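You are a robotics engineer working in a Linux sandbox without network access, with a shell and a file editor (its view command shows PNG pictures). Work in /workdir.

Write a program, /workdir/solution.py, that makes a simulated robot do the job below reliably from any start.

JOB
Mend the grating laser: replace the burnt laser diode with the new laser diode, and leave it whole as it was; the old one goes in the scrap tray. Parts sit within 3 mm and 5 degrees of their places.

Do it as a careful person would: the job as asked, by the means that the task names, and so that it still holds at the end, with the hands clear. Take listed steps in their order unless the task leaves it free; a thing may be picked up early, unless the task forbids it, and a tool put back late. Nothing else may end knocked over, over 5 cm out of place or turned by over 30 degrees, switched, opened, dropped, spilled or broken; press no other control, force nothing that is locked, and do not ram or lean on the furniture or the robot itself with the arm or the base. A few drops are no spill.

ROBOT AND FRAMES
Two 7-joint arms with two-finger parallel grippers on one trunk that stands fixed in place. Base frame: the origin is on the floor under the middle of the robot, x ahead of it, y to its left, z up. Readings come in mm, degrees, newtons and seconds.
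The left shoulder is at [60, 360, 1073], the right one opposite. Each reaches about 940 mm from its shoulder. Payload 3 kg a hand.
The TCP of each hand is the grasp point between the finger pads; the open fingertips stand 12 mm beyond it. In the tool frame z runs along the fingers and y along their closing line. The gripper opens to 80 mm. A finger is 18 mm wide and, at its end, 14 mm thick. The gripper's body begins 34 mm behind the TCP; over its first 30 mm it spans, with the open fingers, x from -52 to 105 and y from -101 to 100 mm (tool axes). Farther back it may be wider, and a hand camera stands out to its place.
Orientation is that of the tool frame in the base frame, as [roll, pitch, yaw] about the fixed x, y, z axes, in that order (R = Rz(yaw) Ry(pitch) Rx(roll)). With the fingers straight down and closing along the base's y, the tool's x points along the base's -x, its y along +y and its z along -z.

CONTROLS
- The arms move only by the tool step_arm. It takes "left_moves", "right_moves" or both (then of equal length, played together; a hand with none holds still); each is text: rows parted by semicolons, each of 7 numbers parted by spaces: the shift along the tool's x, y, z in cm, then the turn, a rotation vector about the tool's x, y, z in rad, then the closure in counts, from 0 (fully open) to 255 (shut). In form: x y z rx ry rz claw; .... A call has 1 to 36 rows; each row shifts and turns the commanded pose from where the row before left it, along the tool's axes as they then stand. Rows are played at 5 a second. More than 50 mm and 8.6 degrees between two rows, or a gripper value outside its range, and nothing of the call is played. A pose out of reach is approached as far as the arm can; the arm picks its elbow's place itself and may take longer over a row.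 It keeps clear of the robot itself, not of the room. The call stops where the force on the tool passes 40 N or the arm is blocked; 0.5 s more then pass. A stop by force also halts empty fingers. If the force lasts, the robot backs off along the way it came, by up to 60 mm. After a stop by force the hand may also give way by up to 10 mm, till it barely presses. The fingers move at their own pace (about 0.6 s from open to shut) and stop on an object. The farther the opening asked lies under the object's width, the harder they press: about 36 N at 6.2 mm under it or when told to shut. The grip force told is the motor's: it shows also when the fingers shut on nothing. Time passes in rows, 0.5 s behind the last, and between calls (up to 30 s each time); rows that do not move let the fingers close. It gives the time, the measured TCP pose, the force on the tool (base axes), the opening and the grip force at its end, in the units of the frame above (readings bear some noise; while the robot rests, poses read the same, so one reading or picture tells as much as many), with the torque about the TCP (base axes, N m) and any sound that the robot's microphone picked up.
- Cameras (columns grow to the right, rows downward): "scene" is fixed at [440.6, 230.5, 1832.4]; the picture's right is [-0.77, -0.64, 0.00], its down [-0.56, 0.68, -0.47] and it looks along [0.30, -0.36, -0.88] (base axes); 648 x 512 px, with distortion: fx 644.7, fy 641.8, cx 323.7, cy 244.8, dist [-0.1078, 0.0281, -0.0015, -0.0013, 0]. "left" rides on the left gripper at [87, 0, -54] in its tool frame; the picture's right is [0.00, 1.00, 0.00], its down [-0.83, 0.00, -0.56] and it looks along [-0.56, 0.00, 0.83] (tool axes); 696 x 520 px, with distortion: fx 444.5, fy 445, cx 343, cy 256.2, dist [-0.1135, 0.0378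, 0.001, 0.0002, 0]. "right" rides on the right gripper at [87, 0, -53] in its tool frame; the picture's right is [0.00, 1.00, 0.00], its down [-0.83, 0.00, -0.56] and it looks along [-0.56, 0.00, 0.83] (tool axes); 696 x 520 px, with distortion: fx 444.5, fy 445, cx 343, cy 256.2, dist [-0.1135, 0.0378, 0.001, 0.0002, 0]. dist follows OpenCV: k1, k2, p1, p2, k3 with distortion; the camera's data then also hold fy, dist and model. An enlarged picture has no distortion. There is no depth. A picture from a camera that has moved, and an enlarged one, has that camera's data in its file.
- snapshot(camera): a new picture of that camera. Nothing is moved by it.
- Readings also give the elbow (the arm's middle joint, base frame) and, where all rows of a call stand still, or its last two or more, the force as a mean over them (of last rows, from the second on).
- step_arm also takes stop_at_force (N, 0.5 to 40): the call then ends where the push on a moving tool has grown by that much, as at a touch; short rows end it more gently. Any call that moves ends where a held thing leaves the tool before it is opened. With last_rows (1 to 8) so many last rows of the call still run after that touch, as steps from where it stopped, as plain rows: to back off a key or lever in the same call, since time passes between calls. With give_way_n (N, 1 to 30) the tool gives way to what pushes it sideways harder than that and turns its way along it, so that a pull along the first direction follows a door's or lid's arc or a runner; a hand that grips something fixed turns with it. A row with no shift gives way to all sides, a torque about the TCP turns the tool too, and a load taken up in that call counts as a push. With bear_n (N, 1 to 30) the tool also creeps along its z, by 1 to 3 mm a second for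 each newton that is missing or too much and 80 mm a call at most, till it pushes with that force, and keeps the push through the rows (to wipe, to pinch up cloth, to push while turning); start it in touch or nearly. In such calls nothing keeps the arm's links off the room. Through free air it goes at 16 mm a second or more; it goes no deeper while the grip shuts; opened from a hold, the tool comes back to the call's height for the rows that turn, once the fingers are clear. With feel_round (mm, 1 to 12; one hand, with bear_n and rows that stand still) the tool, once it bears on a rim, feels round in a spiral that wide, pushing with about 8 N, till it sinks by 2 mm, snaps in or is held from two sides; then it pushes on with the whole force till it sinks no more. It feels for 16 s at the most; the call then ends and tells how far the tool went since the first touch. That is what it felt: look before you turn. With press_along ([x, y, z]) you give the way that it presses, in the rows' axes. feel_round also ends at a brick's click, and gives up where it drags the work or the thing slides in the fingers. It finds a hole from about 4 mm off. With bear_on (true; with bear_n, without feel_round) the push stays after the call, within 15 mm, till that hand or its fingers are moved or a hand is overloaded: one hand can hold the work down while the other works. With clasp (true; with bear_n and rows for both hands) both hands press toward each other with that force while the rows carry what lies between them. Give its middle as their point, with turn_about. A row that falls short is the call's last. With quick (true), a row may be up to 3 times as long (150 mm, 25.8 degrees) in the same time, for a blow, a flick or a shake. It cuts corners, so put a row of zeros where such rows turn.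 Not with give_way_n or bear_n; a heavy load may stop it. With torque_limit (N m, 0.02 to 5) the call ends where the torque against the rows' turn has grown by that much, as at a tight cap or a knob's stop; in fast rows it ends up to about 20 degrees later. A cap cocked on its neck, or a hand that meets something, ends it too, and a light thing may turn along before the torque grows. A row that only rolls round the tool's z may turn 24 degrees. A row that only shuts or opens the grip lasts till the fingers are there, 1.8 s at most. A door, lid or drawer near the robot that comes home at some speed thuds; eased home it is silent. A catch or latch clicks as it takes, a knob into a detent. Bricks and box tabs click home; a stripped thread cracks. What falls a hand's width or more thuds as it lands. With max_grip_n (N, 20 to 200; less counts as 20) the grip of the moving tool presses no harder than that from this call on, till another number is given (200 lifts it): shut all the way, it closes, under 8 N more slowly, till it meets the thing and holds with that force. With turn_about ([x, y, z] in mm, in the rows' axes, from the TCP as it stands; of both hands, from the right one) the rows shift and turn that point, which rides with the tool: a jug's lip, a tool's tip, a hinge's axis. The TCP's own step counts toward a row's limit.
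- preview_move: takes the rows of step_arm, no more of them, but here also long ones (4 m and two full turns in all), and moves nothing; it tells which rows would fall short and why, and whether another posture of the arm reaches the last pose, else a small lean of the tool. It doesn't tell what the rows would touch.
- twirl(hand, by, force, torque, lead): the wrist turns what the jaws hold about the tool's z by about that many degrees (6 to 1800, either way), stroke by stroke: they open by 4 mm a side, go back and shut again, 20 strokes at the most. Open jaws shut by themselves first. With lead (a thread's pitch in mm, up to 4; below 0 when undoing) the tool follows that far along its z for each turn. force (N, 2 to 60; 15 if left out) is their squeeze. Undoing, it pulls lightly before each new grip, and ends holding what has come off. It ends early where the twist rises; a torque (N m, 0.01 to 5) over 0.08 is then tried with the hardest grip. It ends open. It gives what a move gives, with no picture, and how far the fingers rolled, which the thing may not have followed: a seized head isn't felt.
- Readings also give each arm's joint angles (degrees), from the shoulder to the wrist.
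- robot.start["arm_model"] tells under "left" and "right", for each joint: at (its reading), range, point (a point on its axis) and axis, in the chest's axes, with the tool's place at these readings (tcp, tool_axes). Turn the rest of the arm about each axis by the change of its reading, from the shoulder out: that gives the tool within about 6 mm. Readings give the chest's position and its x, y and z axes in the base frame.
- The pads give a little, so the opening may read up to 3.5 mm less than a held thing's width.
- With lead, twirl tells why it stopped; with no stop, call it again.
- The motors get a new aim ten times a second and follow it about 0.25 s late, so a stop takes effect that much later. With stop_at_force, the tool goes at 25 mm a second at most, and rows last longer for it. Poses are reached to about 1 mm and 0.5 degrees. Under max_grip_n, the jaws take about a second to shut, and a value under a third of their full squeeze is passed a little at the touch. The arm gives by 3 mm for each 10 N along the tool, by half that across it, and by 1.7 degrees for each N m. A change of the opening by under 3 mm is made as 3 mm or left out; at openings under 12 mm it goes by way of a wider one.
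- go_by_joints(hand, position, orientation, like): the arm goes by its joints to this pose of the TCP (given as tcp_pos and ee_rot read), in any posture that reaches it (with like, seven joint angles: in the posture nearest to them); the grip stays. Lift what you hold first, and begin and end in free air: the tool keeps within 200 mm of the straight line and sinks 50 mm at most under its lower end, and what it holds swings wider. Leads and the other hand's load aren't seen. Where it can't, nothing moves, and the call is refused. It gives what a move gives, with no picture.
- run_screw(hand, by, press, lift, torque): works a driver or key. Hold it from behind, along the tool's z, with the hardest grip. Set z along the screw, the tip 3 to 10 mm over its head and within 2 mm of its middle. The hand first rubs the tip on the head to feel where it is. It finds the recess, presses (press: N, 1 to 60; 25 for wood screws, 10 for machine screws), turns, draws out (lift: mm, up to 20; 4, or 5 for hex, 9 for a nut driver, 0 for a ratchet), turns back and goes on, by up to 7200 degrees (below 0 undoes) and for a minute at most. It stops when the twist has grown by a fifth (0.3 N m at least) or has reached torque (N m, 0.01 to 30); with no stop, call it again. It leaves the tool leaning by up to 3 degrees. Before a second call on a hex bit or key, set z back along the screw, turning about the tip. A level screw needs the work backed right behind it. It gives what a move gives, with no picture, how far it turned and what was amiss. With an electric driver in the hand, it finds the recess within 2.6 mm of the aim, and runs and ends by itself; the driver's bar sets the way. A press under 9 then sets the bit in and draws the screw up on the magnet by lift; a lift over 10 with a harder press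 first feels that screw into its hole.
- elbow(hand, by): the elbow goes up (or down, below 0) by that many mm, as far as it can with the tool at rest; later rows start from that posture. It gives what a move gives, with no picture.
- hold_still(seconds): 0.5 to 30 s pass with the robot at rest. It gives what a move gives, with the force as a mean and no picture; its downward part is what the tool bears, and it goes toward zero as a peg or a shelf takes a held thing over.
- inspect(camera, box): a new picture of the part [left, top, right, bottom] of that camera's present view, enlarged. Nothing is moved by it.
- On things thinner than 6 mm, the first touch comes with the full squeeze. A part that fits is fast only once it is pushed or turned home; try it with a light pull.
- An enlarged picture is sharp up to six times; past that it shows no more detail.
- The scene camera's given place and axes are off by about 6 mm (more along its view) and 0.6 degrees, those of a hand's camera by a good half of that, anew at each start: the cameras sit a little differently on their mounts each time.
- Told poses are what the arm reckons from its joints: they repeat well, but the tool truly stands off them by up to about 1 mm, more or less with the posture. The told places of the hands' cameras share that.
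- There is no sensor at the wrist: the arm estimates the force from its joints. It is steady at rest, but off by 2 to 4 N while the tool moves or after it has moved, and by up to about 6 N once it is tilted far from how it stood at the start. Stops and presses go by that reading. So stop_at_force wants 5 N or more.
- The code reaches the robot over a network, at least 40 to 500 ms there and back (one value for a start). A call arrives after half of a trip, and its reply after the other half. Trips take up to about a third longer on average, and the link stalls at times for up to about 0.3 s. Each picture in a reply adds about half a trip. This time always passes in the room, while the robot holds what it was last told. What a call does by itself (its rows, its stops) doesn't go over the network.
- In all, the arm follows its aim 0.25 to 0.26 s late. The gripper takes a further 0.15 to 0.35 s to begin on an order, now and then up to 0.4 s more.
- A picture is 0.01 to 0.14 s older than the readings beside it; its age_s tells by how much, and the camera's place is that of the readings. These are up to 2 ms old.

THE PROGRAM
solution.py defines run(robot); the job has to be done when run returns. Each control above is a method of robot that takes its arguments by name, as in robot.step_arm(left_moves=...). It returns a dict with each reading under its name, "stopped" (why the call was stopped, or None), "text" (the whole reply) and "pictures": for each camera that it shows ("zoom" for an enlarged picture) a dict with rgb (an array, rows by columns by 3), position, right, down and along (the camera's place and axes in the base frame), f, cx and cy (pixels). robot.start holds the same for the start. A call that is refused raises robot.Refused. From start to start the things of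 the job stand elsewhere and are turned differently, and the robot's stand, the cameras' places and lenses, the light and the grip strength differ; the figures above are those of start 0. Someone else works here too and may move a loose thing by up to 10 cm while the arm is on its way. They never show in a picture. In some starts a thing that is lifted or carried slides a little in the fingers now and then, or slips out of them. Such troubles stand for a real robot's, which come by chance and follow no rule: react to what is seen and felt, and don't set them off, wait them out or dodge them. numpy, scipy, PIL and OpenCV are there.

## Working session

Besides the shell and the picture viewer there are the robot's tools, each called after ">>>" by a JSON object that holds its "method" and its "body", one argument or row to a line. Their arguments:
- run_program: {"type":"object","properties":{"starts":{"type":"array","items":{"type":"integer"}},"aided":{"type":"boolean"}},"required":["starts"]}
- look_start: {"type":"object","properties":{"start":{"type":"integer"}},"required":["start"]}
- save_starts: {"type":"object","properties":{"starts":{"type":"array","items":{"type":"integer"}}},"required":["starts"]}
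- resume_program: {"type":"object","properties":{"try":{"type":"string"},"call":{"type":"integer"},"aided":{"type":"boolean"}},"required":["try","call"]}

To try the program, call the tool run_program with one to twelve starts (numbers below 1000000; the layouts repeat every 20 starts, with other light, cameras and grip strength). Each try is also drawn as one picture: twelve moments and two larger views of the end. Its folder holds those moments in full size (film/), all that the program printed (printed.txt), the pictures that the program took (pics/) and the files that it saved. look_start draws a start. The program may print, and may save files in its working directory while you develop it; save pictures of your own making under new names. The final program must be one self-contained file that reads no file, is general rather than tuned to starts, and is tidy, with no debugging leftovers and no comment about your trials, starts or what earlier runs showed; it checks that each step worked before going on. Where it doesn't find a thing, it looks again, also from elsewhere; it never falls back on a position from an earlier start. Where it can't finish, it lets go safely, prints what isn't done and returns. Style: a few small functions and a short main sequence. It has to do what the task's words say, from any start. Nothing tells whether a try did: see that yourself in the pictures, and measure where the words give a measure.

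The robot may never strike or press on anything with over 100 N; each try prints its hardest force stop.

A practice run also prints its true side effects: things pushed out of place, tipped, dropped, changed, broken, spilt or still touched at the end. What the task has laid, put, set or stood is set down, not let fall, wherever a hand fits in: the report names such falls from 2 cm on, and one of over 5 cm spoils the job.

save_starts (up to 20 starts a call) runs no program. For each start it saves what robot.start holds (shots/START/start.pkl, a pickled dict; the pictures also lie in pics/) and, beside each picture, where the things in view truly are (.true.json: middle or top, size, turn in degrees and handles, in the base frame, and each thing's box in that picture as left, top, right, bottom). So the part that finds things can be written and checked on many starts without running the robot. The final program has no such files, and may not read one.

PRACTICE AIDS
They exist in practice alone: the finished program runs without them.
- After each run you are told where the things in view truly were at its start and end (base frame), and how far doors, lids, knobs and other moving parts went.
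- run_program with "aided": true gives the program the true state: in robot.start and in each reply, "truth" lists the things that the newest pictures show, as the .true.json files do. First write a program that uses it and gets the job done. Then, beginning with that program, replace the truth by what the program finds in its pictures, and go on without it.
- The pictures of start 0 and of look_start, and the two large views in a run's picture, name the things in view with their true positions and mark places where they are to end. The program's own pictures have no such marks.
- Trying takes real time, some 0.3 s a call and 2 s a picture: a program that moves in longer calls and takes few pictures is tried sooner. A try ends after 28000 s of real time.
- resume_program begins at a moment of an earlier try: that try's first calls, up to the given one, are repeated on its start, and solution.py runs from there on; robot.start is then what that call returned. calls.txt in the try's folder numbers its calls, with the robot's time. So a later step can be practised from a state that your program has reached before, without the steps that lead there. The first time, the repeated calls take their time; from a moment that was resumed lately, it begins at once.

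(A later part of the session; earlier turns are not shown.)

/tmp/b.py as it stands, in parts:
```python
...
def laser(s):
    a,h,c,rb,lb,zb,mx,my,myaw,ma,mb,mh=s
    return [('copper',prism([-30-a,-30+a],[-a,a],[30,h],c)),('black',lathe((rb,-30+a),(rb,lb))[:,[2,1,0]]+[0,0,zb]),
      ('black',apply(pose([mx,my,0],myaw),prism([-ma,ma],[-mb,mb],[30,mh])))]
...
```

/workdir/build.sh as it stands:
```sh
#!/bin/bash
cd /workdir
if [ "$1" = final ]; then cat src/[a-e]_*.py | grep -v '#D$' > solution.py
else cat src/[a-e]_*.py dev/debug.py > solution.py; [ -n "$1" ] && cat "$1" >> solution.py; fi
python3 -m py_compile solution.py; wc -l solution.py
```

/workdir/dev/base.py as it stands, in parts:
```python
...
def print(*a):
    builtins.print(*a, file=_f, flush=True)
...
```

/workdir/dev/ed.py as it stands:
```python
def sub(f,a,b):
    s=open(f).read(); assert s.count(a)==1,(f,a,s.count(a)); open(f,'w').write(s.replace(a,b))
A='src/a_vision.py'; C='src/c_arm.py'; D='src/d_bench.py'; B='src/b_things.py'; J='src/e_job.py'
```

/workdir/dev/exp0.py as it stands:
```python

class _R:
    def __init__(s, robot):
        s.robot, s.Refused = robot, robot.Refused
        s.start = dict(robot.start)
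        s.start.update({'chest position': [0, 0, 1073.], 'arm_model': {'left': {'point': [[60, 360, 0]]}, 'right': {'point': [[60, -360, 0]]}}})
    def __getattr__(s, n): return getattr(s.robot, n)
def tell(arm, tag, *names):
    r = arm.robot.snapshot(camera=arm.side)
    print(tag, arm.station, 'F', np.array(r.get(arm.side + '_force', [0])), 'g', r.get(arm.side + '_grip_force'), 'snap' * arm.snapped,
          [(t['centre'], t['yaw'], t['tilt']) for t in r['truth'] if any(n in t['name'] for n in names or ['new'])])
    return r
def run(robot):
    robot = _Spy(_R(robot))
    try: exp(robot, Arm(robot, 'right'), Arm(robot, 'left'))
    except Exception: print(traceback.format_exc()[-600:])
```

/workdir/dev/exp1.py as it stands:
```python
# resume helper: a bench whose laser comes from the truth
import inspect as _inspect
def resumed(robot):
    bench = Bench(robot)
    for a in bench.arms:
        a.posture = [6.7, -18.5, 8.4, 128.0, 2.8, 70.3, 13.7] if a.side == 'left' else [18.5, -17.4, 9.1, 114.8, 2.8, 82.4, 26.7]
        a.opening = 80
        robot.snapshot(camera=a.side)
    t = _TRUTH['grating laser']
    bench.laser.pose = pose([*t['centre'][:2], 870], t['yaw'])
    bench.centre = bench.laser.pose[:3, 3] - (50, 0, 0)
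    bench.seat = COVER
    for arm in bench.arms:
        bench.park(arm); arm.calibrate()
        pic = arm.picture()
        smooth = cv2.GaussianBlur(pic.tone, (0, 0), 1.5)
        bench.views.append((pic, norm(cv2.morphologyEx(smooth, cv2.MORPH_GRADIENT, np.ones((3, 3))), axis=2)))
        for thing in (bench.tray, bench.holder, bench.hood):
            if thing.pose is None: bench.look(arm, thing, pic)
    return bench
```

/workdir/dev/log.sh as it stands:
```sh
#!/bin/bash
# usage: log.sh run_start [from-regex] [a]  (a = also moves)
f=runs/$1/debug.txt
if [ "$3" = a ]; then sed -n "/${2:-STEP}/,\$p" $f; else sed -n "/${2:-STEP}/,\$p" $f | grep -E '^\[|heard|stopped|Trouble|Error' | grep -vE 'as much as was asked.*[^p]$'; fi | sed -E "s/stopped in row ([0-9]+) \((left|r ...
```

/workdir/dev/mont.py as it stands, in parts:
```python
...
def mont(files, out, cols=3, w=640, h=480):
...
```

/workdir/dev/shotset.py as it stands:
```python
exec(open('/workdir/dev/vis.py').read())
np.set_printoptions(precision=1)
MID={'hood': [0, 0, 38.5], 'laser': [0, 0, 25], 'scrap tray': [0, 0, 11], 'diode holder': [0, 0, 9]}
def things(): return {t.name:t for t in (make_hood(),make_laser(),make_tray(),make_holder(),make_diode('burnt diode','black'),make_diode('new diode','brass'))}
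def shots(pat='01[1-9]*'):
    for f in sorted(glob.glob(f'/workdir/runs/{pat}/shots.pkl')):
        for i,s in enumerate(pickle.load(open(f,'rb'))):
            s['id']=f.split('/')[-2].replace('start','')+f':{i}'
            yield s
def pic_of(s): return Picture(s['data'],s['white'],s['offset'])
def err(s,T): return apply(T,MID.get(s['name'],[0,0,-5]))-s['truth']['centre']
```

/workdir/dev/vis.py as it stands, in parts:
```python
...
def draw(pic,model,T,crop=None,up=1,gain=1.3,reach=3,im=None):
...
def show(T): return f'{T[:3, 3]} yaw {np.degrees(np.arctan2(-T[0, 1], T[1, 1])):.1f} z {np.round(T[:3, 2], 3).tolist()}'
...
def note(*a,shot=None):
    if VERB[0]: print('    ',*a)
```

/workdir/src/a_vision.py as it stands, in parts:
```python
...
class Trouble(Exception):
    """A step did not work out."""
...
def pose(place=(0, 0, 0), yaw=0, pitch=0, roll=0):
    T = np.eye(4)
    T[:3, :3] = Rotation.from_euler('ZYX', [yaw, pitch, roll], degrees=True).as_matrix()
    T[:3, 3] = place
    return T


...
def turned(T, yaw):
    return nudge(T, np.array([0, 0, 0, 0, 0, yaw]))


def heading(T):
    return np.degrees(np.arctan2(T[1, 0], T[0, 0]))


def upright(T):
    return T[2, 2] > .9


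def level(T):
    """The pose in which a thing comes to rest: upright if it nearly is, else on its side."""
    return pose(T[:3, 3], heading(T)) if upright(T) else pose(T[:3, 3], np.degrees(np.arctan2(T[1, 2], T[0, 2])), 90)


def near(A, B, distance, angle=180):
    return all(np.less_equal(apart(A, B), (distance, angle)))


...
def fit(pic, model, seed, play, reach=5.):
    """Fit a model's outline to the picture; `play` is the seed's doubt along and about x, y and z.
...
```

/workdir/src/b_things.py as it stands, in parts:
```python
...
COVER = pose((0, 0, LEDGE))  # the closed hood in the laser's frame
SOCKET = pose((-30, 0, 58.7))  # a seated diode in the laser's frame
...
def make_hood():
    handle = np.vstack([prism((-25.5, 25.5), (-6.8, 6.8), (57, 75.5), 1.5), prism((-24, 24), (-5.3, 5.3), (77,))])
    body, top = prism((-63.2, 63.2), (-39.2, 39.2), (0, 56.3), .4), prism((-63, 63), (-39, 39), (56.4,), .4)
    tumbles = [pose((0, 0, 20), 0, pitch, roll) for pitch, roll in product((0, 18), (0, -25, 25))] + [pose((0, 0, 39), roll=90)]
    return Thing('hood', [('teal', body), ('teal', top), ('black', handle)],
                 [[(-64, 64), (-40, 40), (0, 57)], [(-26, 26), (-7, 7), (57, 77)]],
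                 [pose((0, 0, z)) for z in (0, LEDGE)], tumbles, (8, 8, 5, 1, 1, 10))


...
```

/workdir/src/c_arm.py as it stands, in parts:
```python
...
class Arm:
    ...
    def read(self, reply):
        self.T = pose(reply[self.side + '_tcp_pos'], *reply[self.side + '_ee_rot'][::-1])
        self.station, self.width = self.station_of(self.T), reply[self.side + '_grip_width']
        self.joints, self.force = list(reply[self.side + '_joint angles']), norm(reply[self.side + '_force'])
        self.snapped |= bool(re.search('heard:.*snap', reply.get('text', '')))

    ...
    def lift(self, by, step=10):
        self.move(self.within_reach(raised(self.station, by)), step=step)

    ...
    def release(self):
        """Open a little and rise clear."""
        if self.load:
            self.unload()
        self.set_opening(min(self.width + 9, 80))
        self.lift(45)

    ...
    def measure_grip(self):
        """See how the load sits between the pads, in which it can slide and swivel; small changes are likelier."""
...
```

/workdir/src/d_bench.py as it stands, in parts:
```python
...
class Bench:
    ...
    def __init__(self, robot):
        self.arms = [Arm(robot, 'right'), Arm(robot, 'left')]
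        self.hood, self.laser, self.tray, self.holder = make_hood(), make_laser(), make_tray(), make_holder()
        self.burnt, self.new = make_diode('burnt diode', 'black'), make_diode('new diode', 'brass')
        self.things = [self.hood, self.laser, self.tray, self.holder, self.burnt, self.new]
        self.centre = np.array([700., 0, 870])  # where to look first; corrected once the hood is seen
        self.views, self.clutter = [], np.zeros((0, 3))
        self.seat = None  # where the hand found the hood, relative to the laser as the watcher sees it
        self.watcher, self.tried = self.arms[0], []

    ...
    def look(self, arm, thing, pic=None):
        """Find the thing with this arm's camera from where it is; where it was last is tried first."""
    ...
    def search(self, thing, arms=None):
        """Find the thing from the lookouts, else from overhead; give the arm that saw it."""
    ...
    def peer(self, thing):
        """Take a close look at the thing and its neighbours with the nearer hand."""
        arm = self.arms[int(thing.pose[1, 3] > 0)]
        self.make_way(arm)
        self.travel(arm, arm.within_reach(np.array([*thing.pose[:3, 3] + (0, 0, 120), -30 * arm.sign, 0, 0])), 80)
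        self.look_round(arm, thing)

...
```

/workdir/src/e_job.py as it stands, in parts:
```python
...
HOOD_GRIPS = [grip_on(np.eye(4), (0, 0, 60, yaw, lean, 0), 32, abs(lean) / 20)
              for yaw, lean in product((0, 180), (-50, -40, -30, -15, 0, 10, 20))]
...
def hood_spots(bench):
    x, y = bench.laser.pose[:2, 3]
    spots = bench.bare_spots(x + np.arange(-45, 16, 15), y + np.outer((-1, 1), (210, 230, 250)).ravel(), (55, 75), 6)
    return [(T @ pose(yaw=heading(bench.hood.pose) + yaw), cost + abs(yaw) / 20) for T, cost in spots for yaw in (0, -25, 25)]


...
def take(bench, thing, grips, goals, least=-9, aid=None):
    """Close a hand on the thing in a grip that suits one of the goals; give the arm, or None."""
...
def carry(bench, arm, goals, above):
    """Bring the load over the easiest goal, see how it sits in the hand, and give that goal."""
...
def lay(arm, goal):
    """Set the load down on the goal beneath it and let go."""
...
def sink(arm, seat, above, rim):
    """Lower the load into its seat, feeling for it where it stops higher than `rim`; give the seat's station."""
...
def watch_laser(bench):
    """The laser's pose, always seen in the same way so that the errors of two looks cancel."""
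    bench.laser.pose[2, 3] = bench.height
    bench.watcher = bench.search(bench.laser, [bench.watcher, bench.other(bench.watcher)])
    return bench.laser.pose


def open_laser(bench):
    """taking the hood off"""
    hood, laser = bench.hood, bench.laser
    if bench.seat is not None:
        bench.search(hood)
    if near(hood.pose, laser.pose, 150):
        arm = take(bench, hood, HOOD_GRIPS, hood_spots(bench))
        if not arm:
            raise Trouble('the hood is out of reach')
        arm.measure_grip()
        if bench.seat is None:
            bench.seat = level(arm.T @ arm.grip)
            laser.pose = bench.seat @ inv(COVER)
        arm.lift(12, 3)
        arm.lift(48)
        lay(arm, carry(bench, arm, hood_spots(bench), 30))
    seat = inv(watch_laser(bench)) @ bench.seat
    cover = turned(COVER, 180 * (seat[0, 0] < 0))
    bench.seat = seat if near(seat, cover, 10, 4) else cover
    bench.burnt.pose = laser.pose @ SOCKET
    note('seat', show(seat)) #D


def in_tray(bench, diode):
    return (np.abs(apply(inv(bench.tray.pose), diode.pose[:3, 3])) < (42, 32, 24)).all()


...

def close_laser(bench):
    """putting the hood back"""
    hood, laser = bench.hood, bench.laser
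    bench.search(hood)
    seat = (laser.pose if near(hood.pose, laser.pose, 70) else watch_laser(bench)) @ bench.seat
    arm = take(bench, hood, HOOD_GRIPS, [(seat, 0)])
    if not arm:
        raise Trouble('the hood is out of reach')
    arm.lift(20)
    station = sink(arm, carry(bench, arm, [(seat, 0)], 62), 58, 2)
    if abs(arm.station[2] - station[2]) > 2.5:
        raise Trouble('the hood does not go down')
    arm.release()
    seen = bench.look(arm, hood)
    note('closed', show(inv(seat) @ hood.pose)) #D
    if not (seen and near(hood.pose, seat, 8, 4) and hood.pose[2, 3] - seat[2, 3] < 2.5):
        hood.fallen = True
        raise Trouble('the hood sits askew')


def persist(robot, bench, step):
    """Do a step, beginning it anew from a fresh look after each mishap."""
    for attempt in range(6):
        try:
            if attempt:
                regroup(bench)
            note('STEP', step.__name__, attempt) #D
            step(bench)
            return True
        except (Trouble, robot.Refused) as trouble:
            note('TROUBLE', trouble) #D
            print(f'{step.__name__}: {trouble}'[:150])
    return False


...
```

>>> {"method": "resume_program", "body": {
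  "try": "022_start23",
  "call": 400,
  "aided": true
}}

```text
start 23: the program ran to its end; ended at 977 s after 99 calls; force stops 0; side effects: none; picture: runs/025_start23/film.png
truly, at the start (base frame, mm): grating laser middle [777.0, 24.0, 895.0], turned -77.0 degrees; laser hood middle [775.0, 23.0, 932.0], turned -77.0 degrees; new laser diode middle [577.0, 81.0, 878.0], turned -61.0 degrees; ecdl scrap top [641.0, 15.0, 874.0], turned -90.0 degrees; ball driver middle [697.0, 313.0, 881.0], turned 80.0 degrees; diode holder middle [640.0, 118.0, 879.0], turned -90.0 degrees; scrap tray middle [641.0, 15.0, 881.0], turned -90.0 degrees; white lint-free cloth middle [782.0, -198.0, 871.0], its own corners [[665.0, -329.0, 874.0], [904.0, -317.0, 871.0], [894.0, -75.0, 871.0], [655.0, -87.0, 871.0]], 100% lying open
truly, at the end (base frame, mm): grating laser middle [776.0, 24.0, 895.0], turned -77.0 degrees; laser hood middle [781.0, 25.0, 936.0], turned -77.0 degrees; new laser diode middle [770.0, 53.0, 924.0], turned 128.0 degrees; burnt laser diode middle [646.0, 21.0, 882.0], turned -84.0 degrees; ecdl scrap top [641.0, 15.0, 874.0], turned -90.0 degrees; scrap tray middle [641.0, 15.0, 881.0], turned -90.0 degrees; diode holder middle [640.0, 118.0, 879.0], turned -90.0 degrees; white lint-free cloth middle [777.0, -202.0, 871.0], its own corners [[666.0, -337.0, 874.0], [904.0, -315.0, 871.0], [884.0, -74.0, 871.0], [646.0, -96.0, 871.0]], 100% lying open; ball driver middle [697.0, 313.0, 881.0], turned 80.0 degrees; laser leaflet middle [1017.0, -179.0, 1003.0], turned -91.0 degrees; top tool cabinet drawer middle [782.0, -140.0, 744.0], slid to 0.0 (shut 0.0, open 445.0); cap middle [1020.0, 300.0, 999.0], turned 0.0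 degrees; lab bottle middle [1020.0, 300.0, 938.0], turned 0.0 degrees; second tool cabinet drawer middle [782.0, -140.0, 609.0], slid to 0.0 (shut 0.0, open 445.0)
truly, parts that move: top tool cabinet drawer slides from 0 (shut) to 445 (open) mm: 0 at the start, 0 to 0 on the way, 0 at the end; second tool cabinet drawer slides from 0 (shut) to 445 (open) mm: 0 at the start, 0 to 0 on the way, 0 at the end; third tool cabinet drawer slides from 0 (shut) to 445 (open) mm: 0 at the start, 0 to 0 on the way, 0 at the end; top optics cabinet drawer slides from 0 (shut) to 445 (open) mm: 0 at the start, 0 to 0 on the way, 0 at the end; second optics cabinet drawer slides from 0 (shut) to 445 (open) mm: 0 at the start, 0 to 0 on the way, 0 at the end
```

```bash
cd /workdir; cat runs/025_start23/printed.txt; W=190 dev/log.sh 025_start23 "STEP" | tail -60
```

```text
[10] STEP fit_new_diode 0 
[10] in socket new diode [20. -30. 20.] 
[12] look right laser 0.95 0.84 [780.2 28.3 870.6] yaw -76.6 ERR [3.2 5.3 0.6] ty -77.0 s03
[14] look right new diode 0.40 0.37 [755.1 46.9 916.8] yaw 82.1 z [0.132, 0.944, -0.301] ERR [69.4 27.2 40.3] ty 178.0 tilt 90 s04
[15] look right new diode 0.38 0.40 [755.1 42.7 917.6] yaw -99.0 z [-0.14, -0.939, 0.315] ERR [70.8 32.4 38. ] ty 178.0 tilt 90 s05
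[16] look right new diode 0.38 0.40 [750.5 38.2 922.4] yaw -101.3 z [-0.157, -0.933, 0.324] ERR [66.3 27.9 42.8] ty 178.0 tilt 90 s06
[16] look right new diode NOT SEEN 0.5599999999999999 s07
[17] look right new diode 0.35 0.42 [790.4 78. 879.9] yaw -91.4 z [-0.021, -0.978, 0.206] ERR [105.5 67.9 0.8] ty 178.0 tilt 90 s08
[18] look right new diode 0.33 0.73 [689.2 15.9 875.8] yaw -91.1 z [-0.02, -1.0, -0.018] ERR [4.3 5.9 -2.1] ty 178.0 tilt 90 s09
[19] look right scrap tray 0.90 0.81 [644.8 20.9 868. ] yaw 90.4 ERR [3.8 5.9 -2. ] ty -90.0 s10
[23] look left new diode 0.81 0.65 [687.7 7.9 870.5] yaw -92.3 z [-0.04, -0.999, 0.033] ERR [2.9 -2.1 -7.7] ty 178.0 tilt 90 s11
[24] look left scrap tray 0.99 0.99 [639.6 15.6 871.1] yaw 90.3 ERR [-1.4 0.6 1.1] ty -90.0 s12
[25] way new diode left 4.9 [692.8 12.9 874.9 -2.3 0.7 -1.9] 44 58 
[28] look left new diode 0.66 0.71 [682.9 10.3 879.4] yaw -91.8 z [-0.032, -0.999, 0.003] ERR [-1.9 0.3 1.4] ty 178.0 tilt 90 s13
[28] look left scrap tray 0.98 0.98 [638.8 14.6 871.6] yaw 90.2 ERR [-2.2 -0.4 1.6] ty -90.0 s14
[29] way new diode left 4.2 [688. 15.1 884. -1.8 0.8 -0.2] 44 113 
[33] take new diode short -0.2 width 34.3 
[34] carry new diode 10.9 [617.9 261.9 882.3 18. -0. 0. ] 
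[37] grip new diode 0.99 [0.4 0.7 0.2] yaw 0.5 z [-0.002, -0.001, 1.0] ERR [-1.1 -1.4 0.5] ty -162.0 tilt 90 s15
[39] lay new diode short 0.7 
[42] way new diode left 9.6 [616.2 250.5 886.3 -72.1 -40. 0. ] 25 9 
[46] look left new diode 0.91 0.97 [619.4 257.4 879.8] yaw -71.9 z [0.311, -0.95, 0.0] ERR [0.9 0.1 1.8] ty -162.0 tilt 90 s16
[47] way new diode left 11.7 [621. 252.6 887.3 -71.9 -40. 0. ] 25 9 
[51] take new diode short 0.2 width 14.8 
[51] in socket new diode [-230.2 -103.3 -49.5] 
[52] carry new diode 13.2 [770. 64.4 934.1 -64.6 50. 0. ] 
[55] grip new diode 0.77 [0.3 0. -0.9] yaw -0.0 z [0.005, 0.001, 1.0] ERR [0.2 0.3 -0.1] ty 123.0 s17
[57] look left laser 0.73 0.62 [776.4 24. 869.3] yaw -76.7 ERR [-0.6 1. -0.7] ty -77.0 s18
[59] sink new diode short 9.7 [0.1 -0. 9.7 0.3 0.1 -0.4] 
[61] felt [-2.2 2.6 3.9 0.1 1.1 0.5] 
 <64> l t 893.8 n 8 [766.1 60.1 931.6] [179.1 50.6 114.5] F [-15.7 0.6 27.1] w 14.8 J [3 40 22 94 63 25 -103] {'bear_n': 27} heard: snap
[64] pushed True [0. -0.3 -2.1 -0.7 0.3 0.8] 
[70] look left new diode 0.69 0.53 [769.8 53.5 928.5] yaw -65.0 ERR [-0.2 0.5 -0.5] ty 128.0 tilt 2 s19
[71] look left laser 0.52 0.37 [776.8 23.2 868.9] yaw -76.8 ERR [0.8 -0.8 -1.1] ty -77.0 s20
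[71] in socket new diode [-1.1 0.2 0.9] 
[71] STEP close_laser 0 
[76] look right hood 0.93 0.70 [734.5 -185. 872.8] yaw -80.8 z [-0.002, -0.002, 1.0] ERR [1.4 1.9 2.3] ty -81.0 s21
[78] look right laser 0.94 0.79 [779.4 28.4 871.1] yaw -76.5 ERR [3.4 4.4 1.1] ty -77.0 s22
[80] way hood right 3.1 [734.3 -185.1 947.6 9.2 30.1 0.1] 66 28 
[83] look right hood 0.62 0.62 [734.3 -187.3 869.7] yaw -80.8 z [-0.006, 0.004, 1.0] ERR [1. -0.1 -0.8] ty -81.0 s23
[85] way hood right 5.8 [733.8 -186.9 944.6 9.4 30.3 -0.3] 66 28 
[89] take hood short 0.5 width 51.9 
[90] carry hood 13.3 [779.2 28.3 970.9 13.5 30. 0. ] 
[92] grip hood 0.46 [0.2 0. 0.9] yaw -0.0 z [0.001, -0.029, 1.0] ERR [0.4 0.3 0.1] ty -77.0 tilt 1 s24
[94] sink hood short 6.3 [0.5 0.2 6.3 0. 0.1 -0.1] 
 <95> r t 969.2 n 8 [784.8 26.3 971.8] [-179.9 27.3 -166.5] F [-0.1 -0.4 -3.1] w 51.9 J [44 46 -21 77 11 34 11] {'bear_n': 10, 'feel_round': 4} stopped in row 8 (right hand): it sank and bea
[96] felt [3.5 -3. 1.8 -0.1 -0.9 0.1] 
[99] look right hood 0.56 0.55 [784.5 25.8 896.8] yaw -75.3 z [0.007, 0.0, 1.0] ERR [3.7 0.9 -0.7] ty -77.0 tilt 5 s25
[99] closed [3.6 4.3 1.6] yaw 1.1 z [0.001, 0.007, 1.0] 
```

```bash
cd /workdir; export OMP_NUM_THREADS=1 OPENBLAS_NUM_THREADS=1; grep -h "sink hood\|closed\|felt" runs/01[2-9]*/debug.txt runs/02*/debug.txt | cut -c1-110; cat > /tmp/t1.py <<'E'
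exec(open('/workdir/dev/shotset.py').read())
TH=things(); ims=[]
for s in shots('0[12][0-9]*'):
    if s['T'] is None or s['name']!='hood' or 'grip' in s['note'] or not s['truth']: continue
    pic=pic_of(s); d=norm(pic.place-s['T'][:3,3])
    if d>300 or norm(err(s,s['T']))>9: continue
    out=[]
    for p in (1,4,8):
        sh,T=fit(pic,TH['hood'].model,s['T'],np.array([8,8,5,p,p,10]),3)
        out.append(f'{sh:.2f} tilt {np.degrees(np.arccos(T[2,2])):.1f} z {err(s,T)[2]:.1f}')
    print(s['id'],round(d),s['truth']['centre'][2],s['truth']['tilt'],out)
    if s['id'].startswith('025') : ims.append(draw(pic,TH['hood'].model,T))
mont(ims,'/tmp/m.png',2,640,480)
E
python3 /tmp/t1.py
```

```text
[318] felt [-0.3  0.1 -0.2 -0.5  2.4  0.5] 
[344] sink hood short 4.1 [0.7 1.4 4.1 0.2 0.3 0.2] 
[345] felt [-1.6 -2.  -1.8  0.5  0.3 -0.1] 
[349] closed [-0.   0.9 -1. ] yaw -0.9 z [0.001, -0.004, 1.0] 
[220] felt [-0.9  2.   1.6  0.6  0.4  0.4] 
[259] felt [ 0.2  0.3 -0.2 -1.2  2.5  1.1] 
[287] sink hood short 10.4 [ 0.   0.3 10.4  0.1 -0.   0.3] 
[288] felt [ 0.2  0.5 -2.3 -0.2 -1.   0.9] 
[291] closed [-3.2  0.6 -1.6] yaw -0.2 z [-0.003, -0.004, 1.0] 
[203] sink hood short 6.6 [ 1.   0.4  6.6  0.1 -0.1  0. ] 
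[204] felt [-0.2 -0.4  0.6  0.1  0.2  0.1] 
[207] closed [-0.  -0.8  1.2] yaw -0.0 z [-0.001, 0.003, 1.0] 
[159] felt [ 0.9  2.   4.2  0.6  0.3 -1.2] 
[186] sink hood short -0.4 [-0.1  0.6 -0.4  0.  -0.3  0. ] 
[189] closed [ 0.4 -0.4  0.2] yaw 0.1 z [-0.004, 0.005, 1.0] 
[162] sink hood short 6.7 [ 1.7  0.2  6.7  0.1 -0.2 -0.1] 
[163] felt [-1.5 -1.   1.4 -0.5  1.2  0.3] 
[166] closed [-1.9 -0.3  2. ] yaw -0.3 z [-0.004, 0.002, 1.0] 
[195] sink hood short 4.2 [-0.3 -0.6  4.2  0.4 -0.3 -0.2] 
[196] felt [-0.8 -6.8 -1.  -0.3  0.2 -0.3] 
[199] closed [ 4.8 -1.  -1.8] yaw -0.7 z [-0.004, 0.0, 1.0] 
[217] sink hood short 4.1 [0.2 0.6 4.1 0.4 0.3 0.2] 
[218] felt [-1.1 -4.3 -2.2 -0.3  0.6 -0.1] 
[221] closed [ 4.7 -0.8 -1.9] yaw -0.3 z [-0.003, -0.001, 1.0] 
[240] sink hood short 4.3 [-0.4  0.2  4.3  0.1  0.2 -0.2] 
[241] felt [-3.1 -4.7 -1.8 -1.1  1.3  0.5] 
[244] closed [ 4.8 -2.1 -2.1] yaw -1.2 z [-0.001, -0.002, 1.0] 
[263] sink hood short 4.0 [0.9 0.1 4.  0.4 0.4 0. ] 
[264] felt [-1.3 -4.3 -2.1 -1.   0.1 -0.1] 
[267] closed [ 5.  -1.3 -2.2] yaw -1.2 z [-0.002, -0.003, 1.0] 
[286] sink hood short 3.8 [ 0.5 -0.1  3.8  0.1  0.3 -0.1] 
[287] felt [-2.3  3.8  1.8 -3.2  0.1  0.5] 
[291] closed [-0.  -0.9  1.2] yaw -2.5 z [-0.021, 0.001, 1.0] 
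[161] sink hood short 1.8 [-1.1 -0.8  1.8 -0.  -0.1  0. ] 
[164] closed [-1.4  0.8  1. ] yaw -0.2 z [0.004, 0.006, 1.0] 
[167] sink hood short 7.8 [ 0.  -0.9  7.8 -0.1 -0.2  0.3] 
[168] felt [-2.7 -1.1  1.9  0.1 -0.2 -0. ] 
[171] closed [-0.5  2.3  2.6] yaw -0.2 z [-0.001, -0.002, 1.0] 
[124] felt [1.2 1.6 3.6 0.3 0.3 0.3] 
[176] sink hood short 0.3 [ 0.9  0.5  0.3  0.2 -0.1  0.3] 
[179] closed [-1.4  0.2  0.1] yaw 0.1 z [0.008, -0.002, 1.0] 
[245] sink hood short 0.2 [-0.5 -0.7  0.2 -0.2  0.2 -0.1] 
[248] closed [-1.1 -0.5 -0.2] yaw -0.2 z [-0.003, 0.001, 1.0] 
[130] felt [-0.1  0.5  4.4 -0.8  1.1  0.2] 
[161] sink hood short 0.1 [ 0.3  0.3  0.1  0.2 -0.1  0.4] 
[164] closed [-0.4 -0.2  0.6] yaw -0.1 z [-0.003, 0.004, 1.0] 
[187] sink hood short 0.1 [-0.1 -0.4  0.1  0.1  0.1 -0.3] 
[190] closed [ 0.8 -0.8  0.1] yaw -0.0 z [0.0, 0.006, 1.0] 
[381] felt [ 1.   0.1  4.8  0.7  0.4 -0.9] 
[410] sink hood short 5.5 [ 0.4 -0.1  5.5  0.1 -0.1  0.2] 
[411] felt [ 0.7 -1.3 -0.1 -1.1  0.   0.2] 
[414] closed [1.  0.9 0. ] yaw -1.1 z [-0.002, -0.001, 1.0] 
[344] felt [-4.4 -0.7  0.8  1.   1.2 -0.3] 
[61] felt [-2.2  2.6  3.9  0.1  1.1  0.5] 
[94] sink hood short 6.3 [ 0.5  0.2  6.3  0.   0.1 -0.1] 
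[96] felt [ 3.5 -3.   1.8 -0.1 -0.9  0.1] 
[99] closed [3.6 4.3 1.6] yaw 1.1 z [0.001, 0.007, 1.0] 
010_14:5 237 932.0 0 ['1.00 tilt 0.5 z 1.7', '1.00 tilt 0.7 z 1.7', '1.00 tilt 0.7 z 1.7']
010_5:10 203 932.0 0 ['0.80 tilt 0.4 z 0.2', '0.80 tilt 0.4 z 0.3', '0.80 tilt 0.4 z 0.3']
011_14:7 239 932.0 0 ['1.00 tilt 0.5 z 1.3', '1.00 tilt 0.6 z 1.3', '1.00 tilt 0.6 z 1.3']
011_18:9 197 932.0 0 ['0.92 tilt 0.2 z -0.7', '0.93 tilt 0.2 z -0.7', '0.93 tilt 0.2 z -0.7']
011_5:10 203 932.0 0 ['0.81 tilt 0.3 z 0.3', '0.81 tilt 0.4 z 0.3', '0.81 tilt 0.4 z 0.3']
013_13:7 175 932.0 0 ['0.77 tilt 0.0 z -1.7', '0.77 tilt 0.1 z -1.7', '0.77 tilt 0.1 z -1.7']
013_14:7 239 932.0 0 ['1.00 tilt 0.5 z 1.0', '1.00 tilt 0.7 z 1.0', '1.00 tilt 0.8 z 1.0']
013_5:12 208 932.0 0 ['0.62 tilt 0.3 z 0.3', '0.62 tilt 0.4 z 0.3', '0.62 tilt 0.4 z 0.3']
014_13:5 165 932.0 0 ['0.87 tilt 0.4 z -0.6', '0.87 tilt 0.4 z -0.6', '0.87 tilt 0.4 z -0.6']
015_15:4 200 932.0 0 ['0.87 tilt 0.5 z -0.6', '0.85 tilt 0.5 z -0.6', '0.86 tilt 0.5 z -0.6']
015_15:34 200 909.0 0 ['0.88 tilt 0.4 z -0.9', '0.88 tilt 0.4 z -0.9', '0.88 tilt 0.4 z -0.9']
015_15:36 187 932.0 0 ['0.82 tilt 0.4 z -0.8', '0.85 tilt 0.4 z -0.9', '0.85 tilt 0.4 z -0.8']
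019_18:4 205 932.0 0 ['0.90 tilt 0.3 z -0.2', '0.90 tilt 0.3 z -0.2', '0.90 tilt 0.3 z -0.3']
019_3:4 231 932.0 0 ['0.97 tilt 0.4 z 2.3', '0.98 tilt 0.5 z 2.2', '0.98 tilt 0.5 z 2.2']
019_3:8 229 935.0 5 ['0.72 tilt 0.2 z 1.6', '0.94 tilt 4.3 z 2.0', '0.94 tilt 4.6 z 2.1']
019_3:33 235 909.0 0 ['1.00 tilt 0.5 z 2.0', '1.00 tilt 0.7 z 2.0', '1.00 tilt 0.7 z 2.0']
019_3:35 221 932.0 0 ['0.74 tilt 0.3 z 2.7', '0.74 tilt 0.5 z 2.7', '0.74 tilt 0.6 z 2.8']
021_11:4 191 932.0 0 ['0.99 tilt 0.6 z -0.8', '0.99 tilt 0.6 z -0.8', '0.99 tilt 0.6 z -0.8']
021_34:4 231 932.0 0 ['0.98 tilt 0.6 z 1.9', '0.98 tilt 0.7 z 1.8', '0.98 tilt 0.7 z 1.8']
021_34:7 194 927.0 18 ['0.87 tilt 17.3 z -1.2', '0.87 tilt 17.4 z -1.2', '0.87 tilt 17.4 z -1.2']
022_20:10 191 932.0 0 ['0.75 tilt 0.2 z -0.4', '0.75 tilt 0.2 z -0.4', '0.75 tilt 0.2 z -0.4']
022_20:13 197 930.0 19 ['0.85 tilt 19.4 z 0.0', '0.85 tilt 19.4 z 0.0', '0.85 tilt 19.4 z 0.0']Traceback (most recent call last):
  File "/tmp/t1.py", line 13, in <module>
    mont(ims,'/tmp/m.png',2,640,480)
    ~~~~^^^^^^^^^^^^^^^^^^^^^^^^^^^^
  File "/workdir/dev/mont.py", line 12, in mont
    cv2.imwrite(out,np.vstack([np.hstack(ims[i:i+cols]) for i in range(0,len(ims),cols)]))
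                    ~~~~~~~~~^^^^^^^^^^^^^^^^^^^^^^^^^^^^^^^^^^^^^^^^^^^^^^^^^^^^^^^^^^^^
    return _nx.concatenate(arrs, 0, dtype=dtype, casting=casting)
           ~~~~~~~~~~~~~~~^^^^^^^^^^^^^^^^^^^^^^^^^^^^^^^^^^^^^^^
ValueError: need at least one array to concatenate
```

View /tmp/m.png

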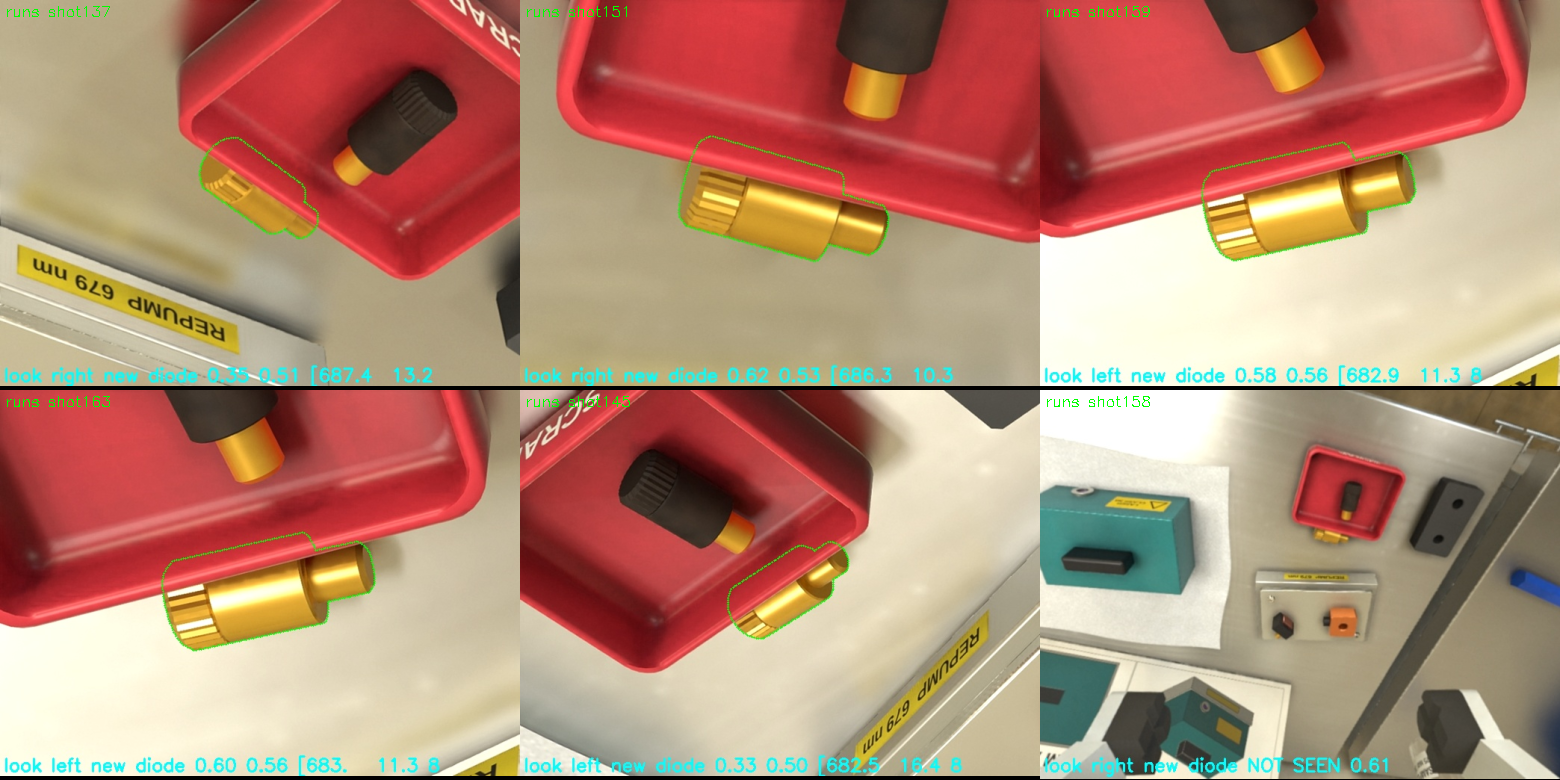

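```bash
cd /workdir; python3 - <<'E'
exec(open('dev/ed.py').read())
sub(B,"tumbles, (8, 8, 5, 1, 1, 10))","tumbles, (8, 8, 5, 4, 4, 10))")
sub(D,"""        self.seat = None  # where the hand found the hood, relative to the laser as the watcher sees it
""","""        self.home = self.seat = None  # where the hand found the hood: in the base frame, and on the laser as watched
""")
s=open(J).read()
a=s.index("def open_laser(bench):"); b=s.index("def in_tray(bench")
s=s[:a]+'''def take_hood(bench, goals):
    arm = take(bench, bench.hood, HOOD_GRIPS, goals)
    if not arm:
        raise Trouble('the hood is out of reach')
    return arm


def put_hood_aside(bench):
    """Lay the hood on a bare place, unless it is already clear of the laser."""
    if near(bench.hood.pose, bench.laser.pose, 150):
        arm = take_hood(bench, hood_spots(bench))
        arm.measure_grip()
        if bench.home is None:
            bench.home = level(arm.T @ arm.grip)
            bench.laser.pose = bench.home @ inv(COVER)
        arm.lift(12, 3)
        arm.lift(48)
        lay(arm, carry(bench, arm, hood_spots(bench), 30))


def open_laser(bench):
    """taking the hood off"""
    undisturbed = bench.home is None
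    if not undisturbed:
        bench.search(bench.hood)
    put_hood_aside(bench)
    seen = watch_laser(bench)
    if undisturbed and near(seen @ COVER, bench.home, 10):
        bench.seat = inv(seen) @ bench.home
    bench.burnt.pose = seen @ SOCKET
    note('seat', show(inv(seen) @ bench.home)) #D


'''+s[b:]
a=s.index("def close_laser(bench):"); b=s.index("def persist(")
s=s[:a]+'''def hood_seat(bench):
    """Where the hood belongs: at the first try, where it was, shifted as the laser has been since;
    after any mishap, where a close look shows the laser."""
    seen, seat, bench.seat = watch_laser(bench), bench.seat, None
    if seat is None:
        bench.peer(bench.laser)
        seen, seat = bench.laser.pose, turned(COVER, 180 * (seen[:3, 0] @ bench.home[:3, 0] < 0))
    return pose([*(seen @ seat)[:2, 3], bench.home[2, 3]], heading(seen @ seat))


def close_laser(bench):
    """putting the hood back"""
    hood = bench.hood
    bench.search(hood)
    put_hood_aside(bench)
    seat = hood_seat(bench)
    arm = take_hood(bench, [(seat, 0)])
    arm.lift(20)
    station = sink(arm, carry(bench, arm, [(seat, 0)], 62), 58, 1.5)
    if abs(arm.station[2] - station[2]) > 3.5:
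        raise Trouble('the hood does not go down')
    arm.release()
    seen = bench.look(arm, hood)
    note('closed', show(inv(seat) @ hood.pose)) #D
    if not (seen and near(hood.pose, seat, 8, 4) and near(hood.pose, level(hood.pose), 1, 1.7) and hood.pose[2, 3] - seat[2, 3] < 3):
        raise Trouble('the hood sits askew')


'''+s[b:]
open(J,'w').write(s)
sub('dev/exp1.py',"bench.seat = COVER","bench.home = bench.laser.pose @ COVER")
E
grep -n "def peer" -A7 src/d_bench.py; grep -h "seat \[" runs/01[3-9]*/debug.txt | cut -c1-80
```

```text
123:    def peer(self, thing):
124-        """Take a close look at the thing and its neighbours with the nearer hand."""
125-        arm = self.arms[int(thing.pose[1, 3] > 0)]
126-        self.make_way(arm)
127-        self.travel(arm, arm.within_reach(np.array([*thing.pose[:3, 3] + (0, 0, 120), -30 * arm.sign, 0, 0])), 80)
128-        self.look_round(arm, thing)
129-
130-    def backdrop(self):
[48] seat [-10.3  -2.6  21.7] yaw -180.0 z [0.0, 0.0, 1.0] 
[37] seat [ 1.9 -1.2 24.3] yaw 0.1 z [0.0, 0.0, 1.0] 
[35] seat [ 4.9 -2.3 23.1] yaw -0.1 z [0.0, 0.0, 1.0] 
[37] seat [ 7.1 -1.4 23.4] yaw -0.6 z [0.0, 0.0, 1.0] 
[41] seat [-4.7  0.1 24.6] yaw 0.4 z [0.0, 0.0, 1.0] 
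[41] seat [ 3.5 -2.3 23.8] yaw -0.3 z [0.0, 0.0, 1.0] 
[39] seat [ 3.3 -1.4 23.8] yaw -179.5 z [0.0, 0.0, 1.0] 
[40] seat [ 2.5 -0.4 25.8] yaw 0.3 z [0.0, 0.0, 1.0] 
[37] seat [ 4.2  0.4 20.6] yaw -179.6 z [0.0, 0.0, 1.0] 
[37] seat [ 4.9 -0.1 25.8] yaw 0.3 z [0.0, 0.0, 1.0] 
[35] seat [ 3.6  1.8 21.6] yaw -179.8 z [0.0, 0.0, 1.0] 
[40] seat [-2.8 -0.7 25.6] yaw 0.4 z [0.0, 0.0, 1.0] 
[36] seat [ 3.4 -1.5 24.1] yaw -179.9 z [0.0, 0.0, 1.0] 
[35] seat [ 4.4 -0.1 20.8] yaw -179.6 z [0.0, 0.0, 1.0] 
[35] seat [ 7.4 -1.5 23.4] yaw -0.3 z [0.0, 0.0, 1.0] 
[39] seat [ 2.9 -0.8 22.9] yaw -179.9 z [0.0, 0.0, 1.0] 
[37] seat [ 2.6 -1.1 23.7] yaw 0.5 z [0.0, 0.0, 1.0] 
[35] seat [ 4.2 -1.7 21. ] yaw -0.1 z [0.0, 0.0, 1.0] 
[55] seat [-1.7 -2.8 28. ] yaw -0.1 z [0.0, 0.0, 1.0] 
[38] seat [ 2.2 -0.5 22.5] yaw -179.9 z [0.0, 0.0, 1.0] 
```

```bash
cd /workdir; python3 - <<'E'
exec(open('dev/ed.py').read())
sub(A,"""def upright(T):
    return T[2, 2] > .9
""","""def upright(T, within=26):
    return T[2, 2] > np.cos(np.radians(within))
""")
sub(J,"""    if not undisturbed:
        bench.search(bench.hood)
""","""    bench.search(bench.hood)
""")
sub(J,"bench.home, 10)","bench.home, 12)")
sub(J,"62), 58, 1.5)","62), 58, 2)")
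sub(J,"""near(hood.pose, level(hood.pose), 1, 1.7) and hood.pose[2, 3] - seat[2, 3] < 3):
""","""upright(hood.pose, 1.8) and hood.pose[2, 3] - seat[2, 3] < 3):
        hood.fallen = True
""")
sub(J,'''unless it is already clear of the laser."""
    if near(bench.hood.pose, bench.laser.pose, 150):''','''unless it already stands clear of the laser."""
    if near(bench.hood.pose, bench.laser.pose, 150) or not upright(bench.hood.pose):''')
sub('dev/exp0.py',"    except Exception: print(traceback.format_exc()[-600:])","    except Exception: print(traceback.format_exc()[-600:])\n    pickle.dump(_SHOTS, open('shots.pkl', 'wb'))")
E
./build.sh
```

```text
1228 solution.py
```

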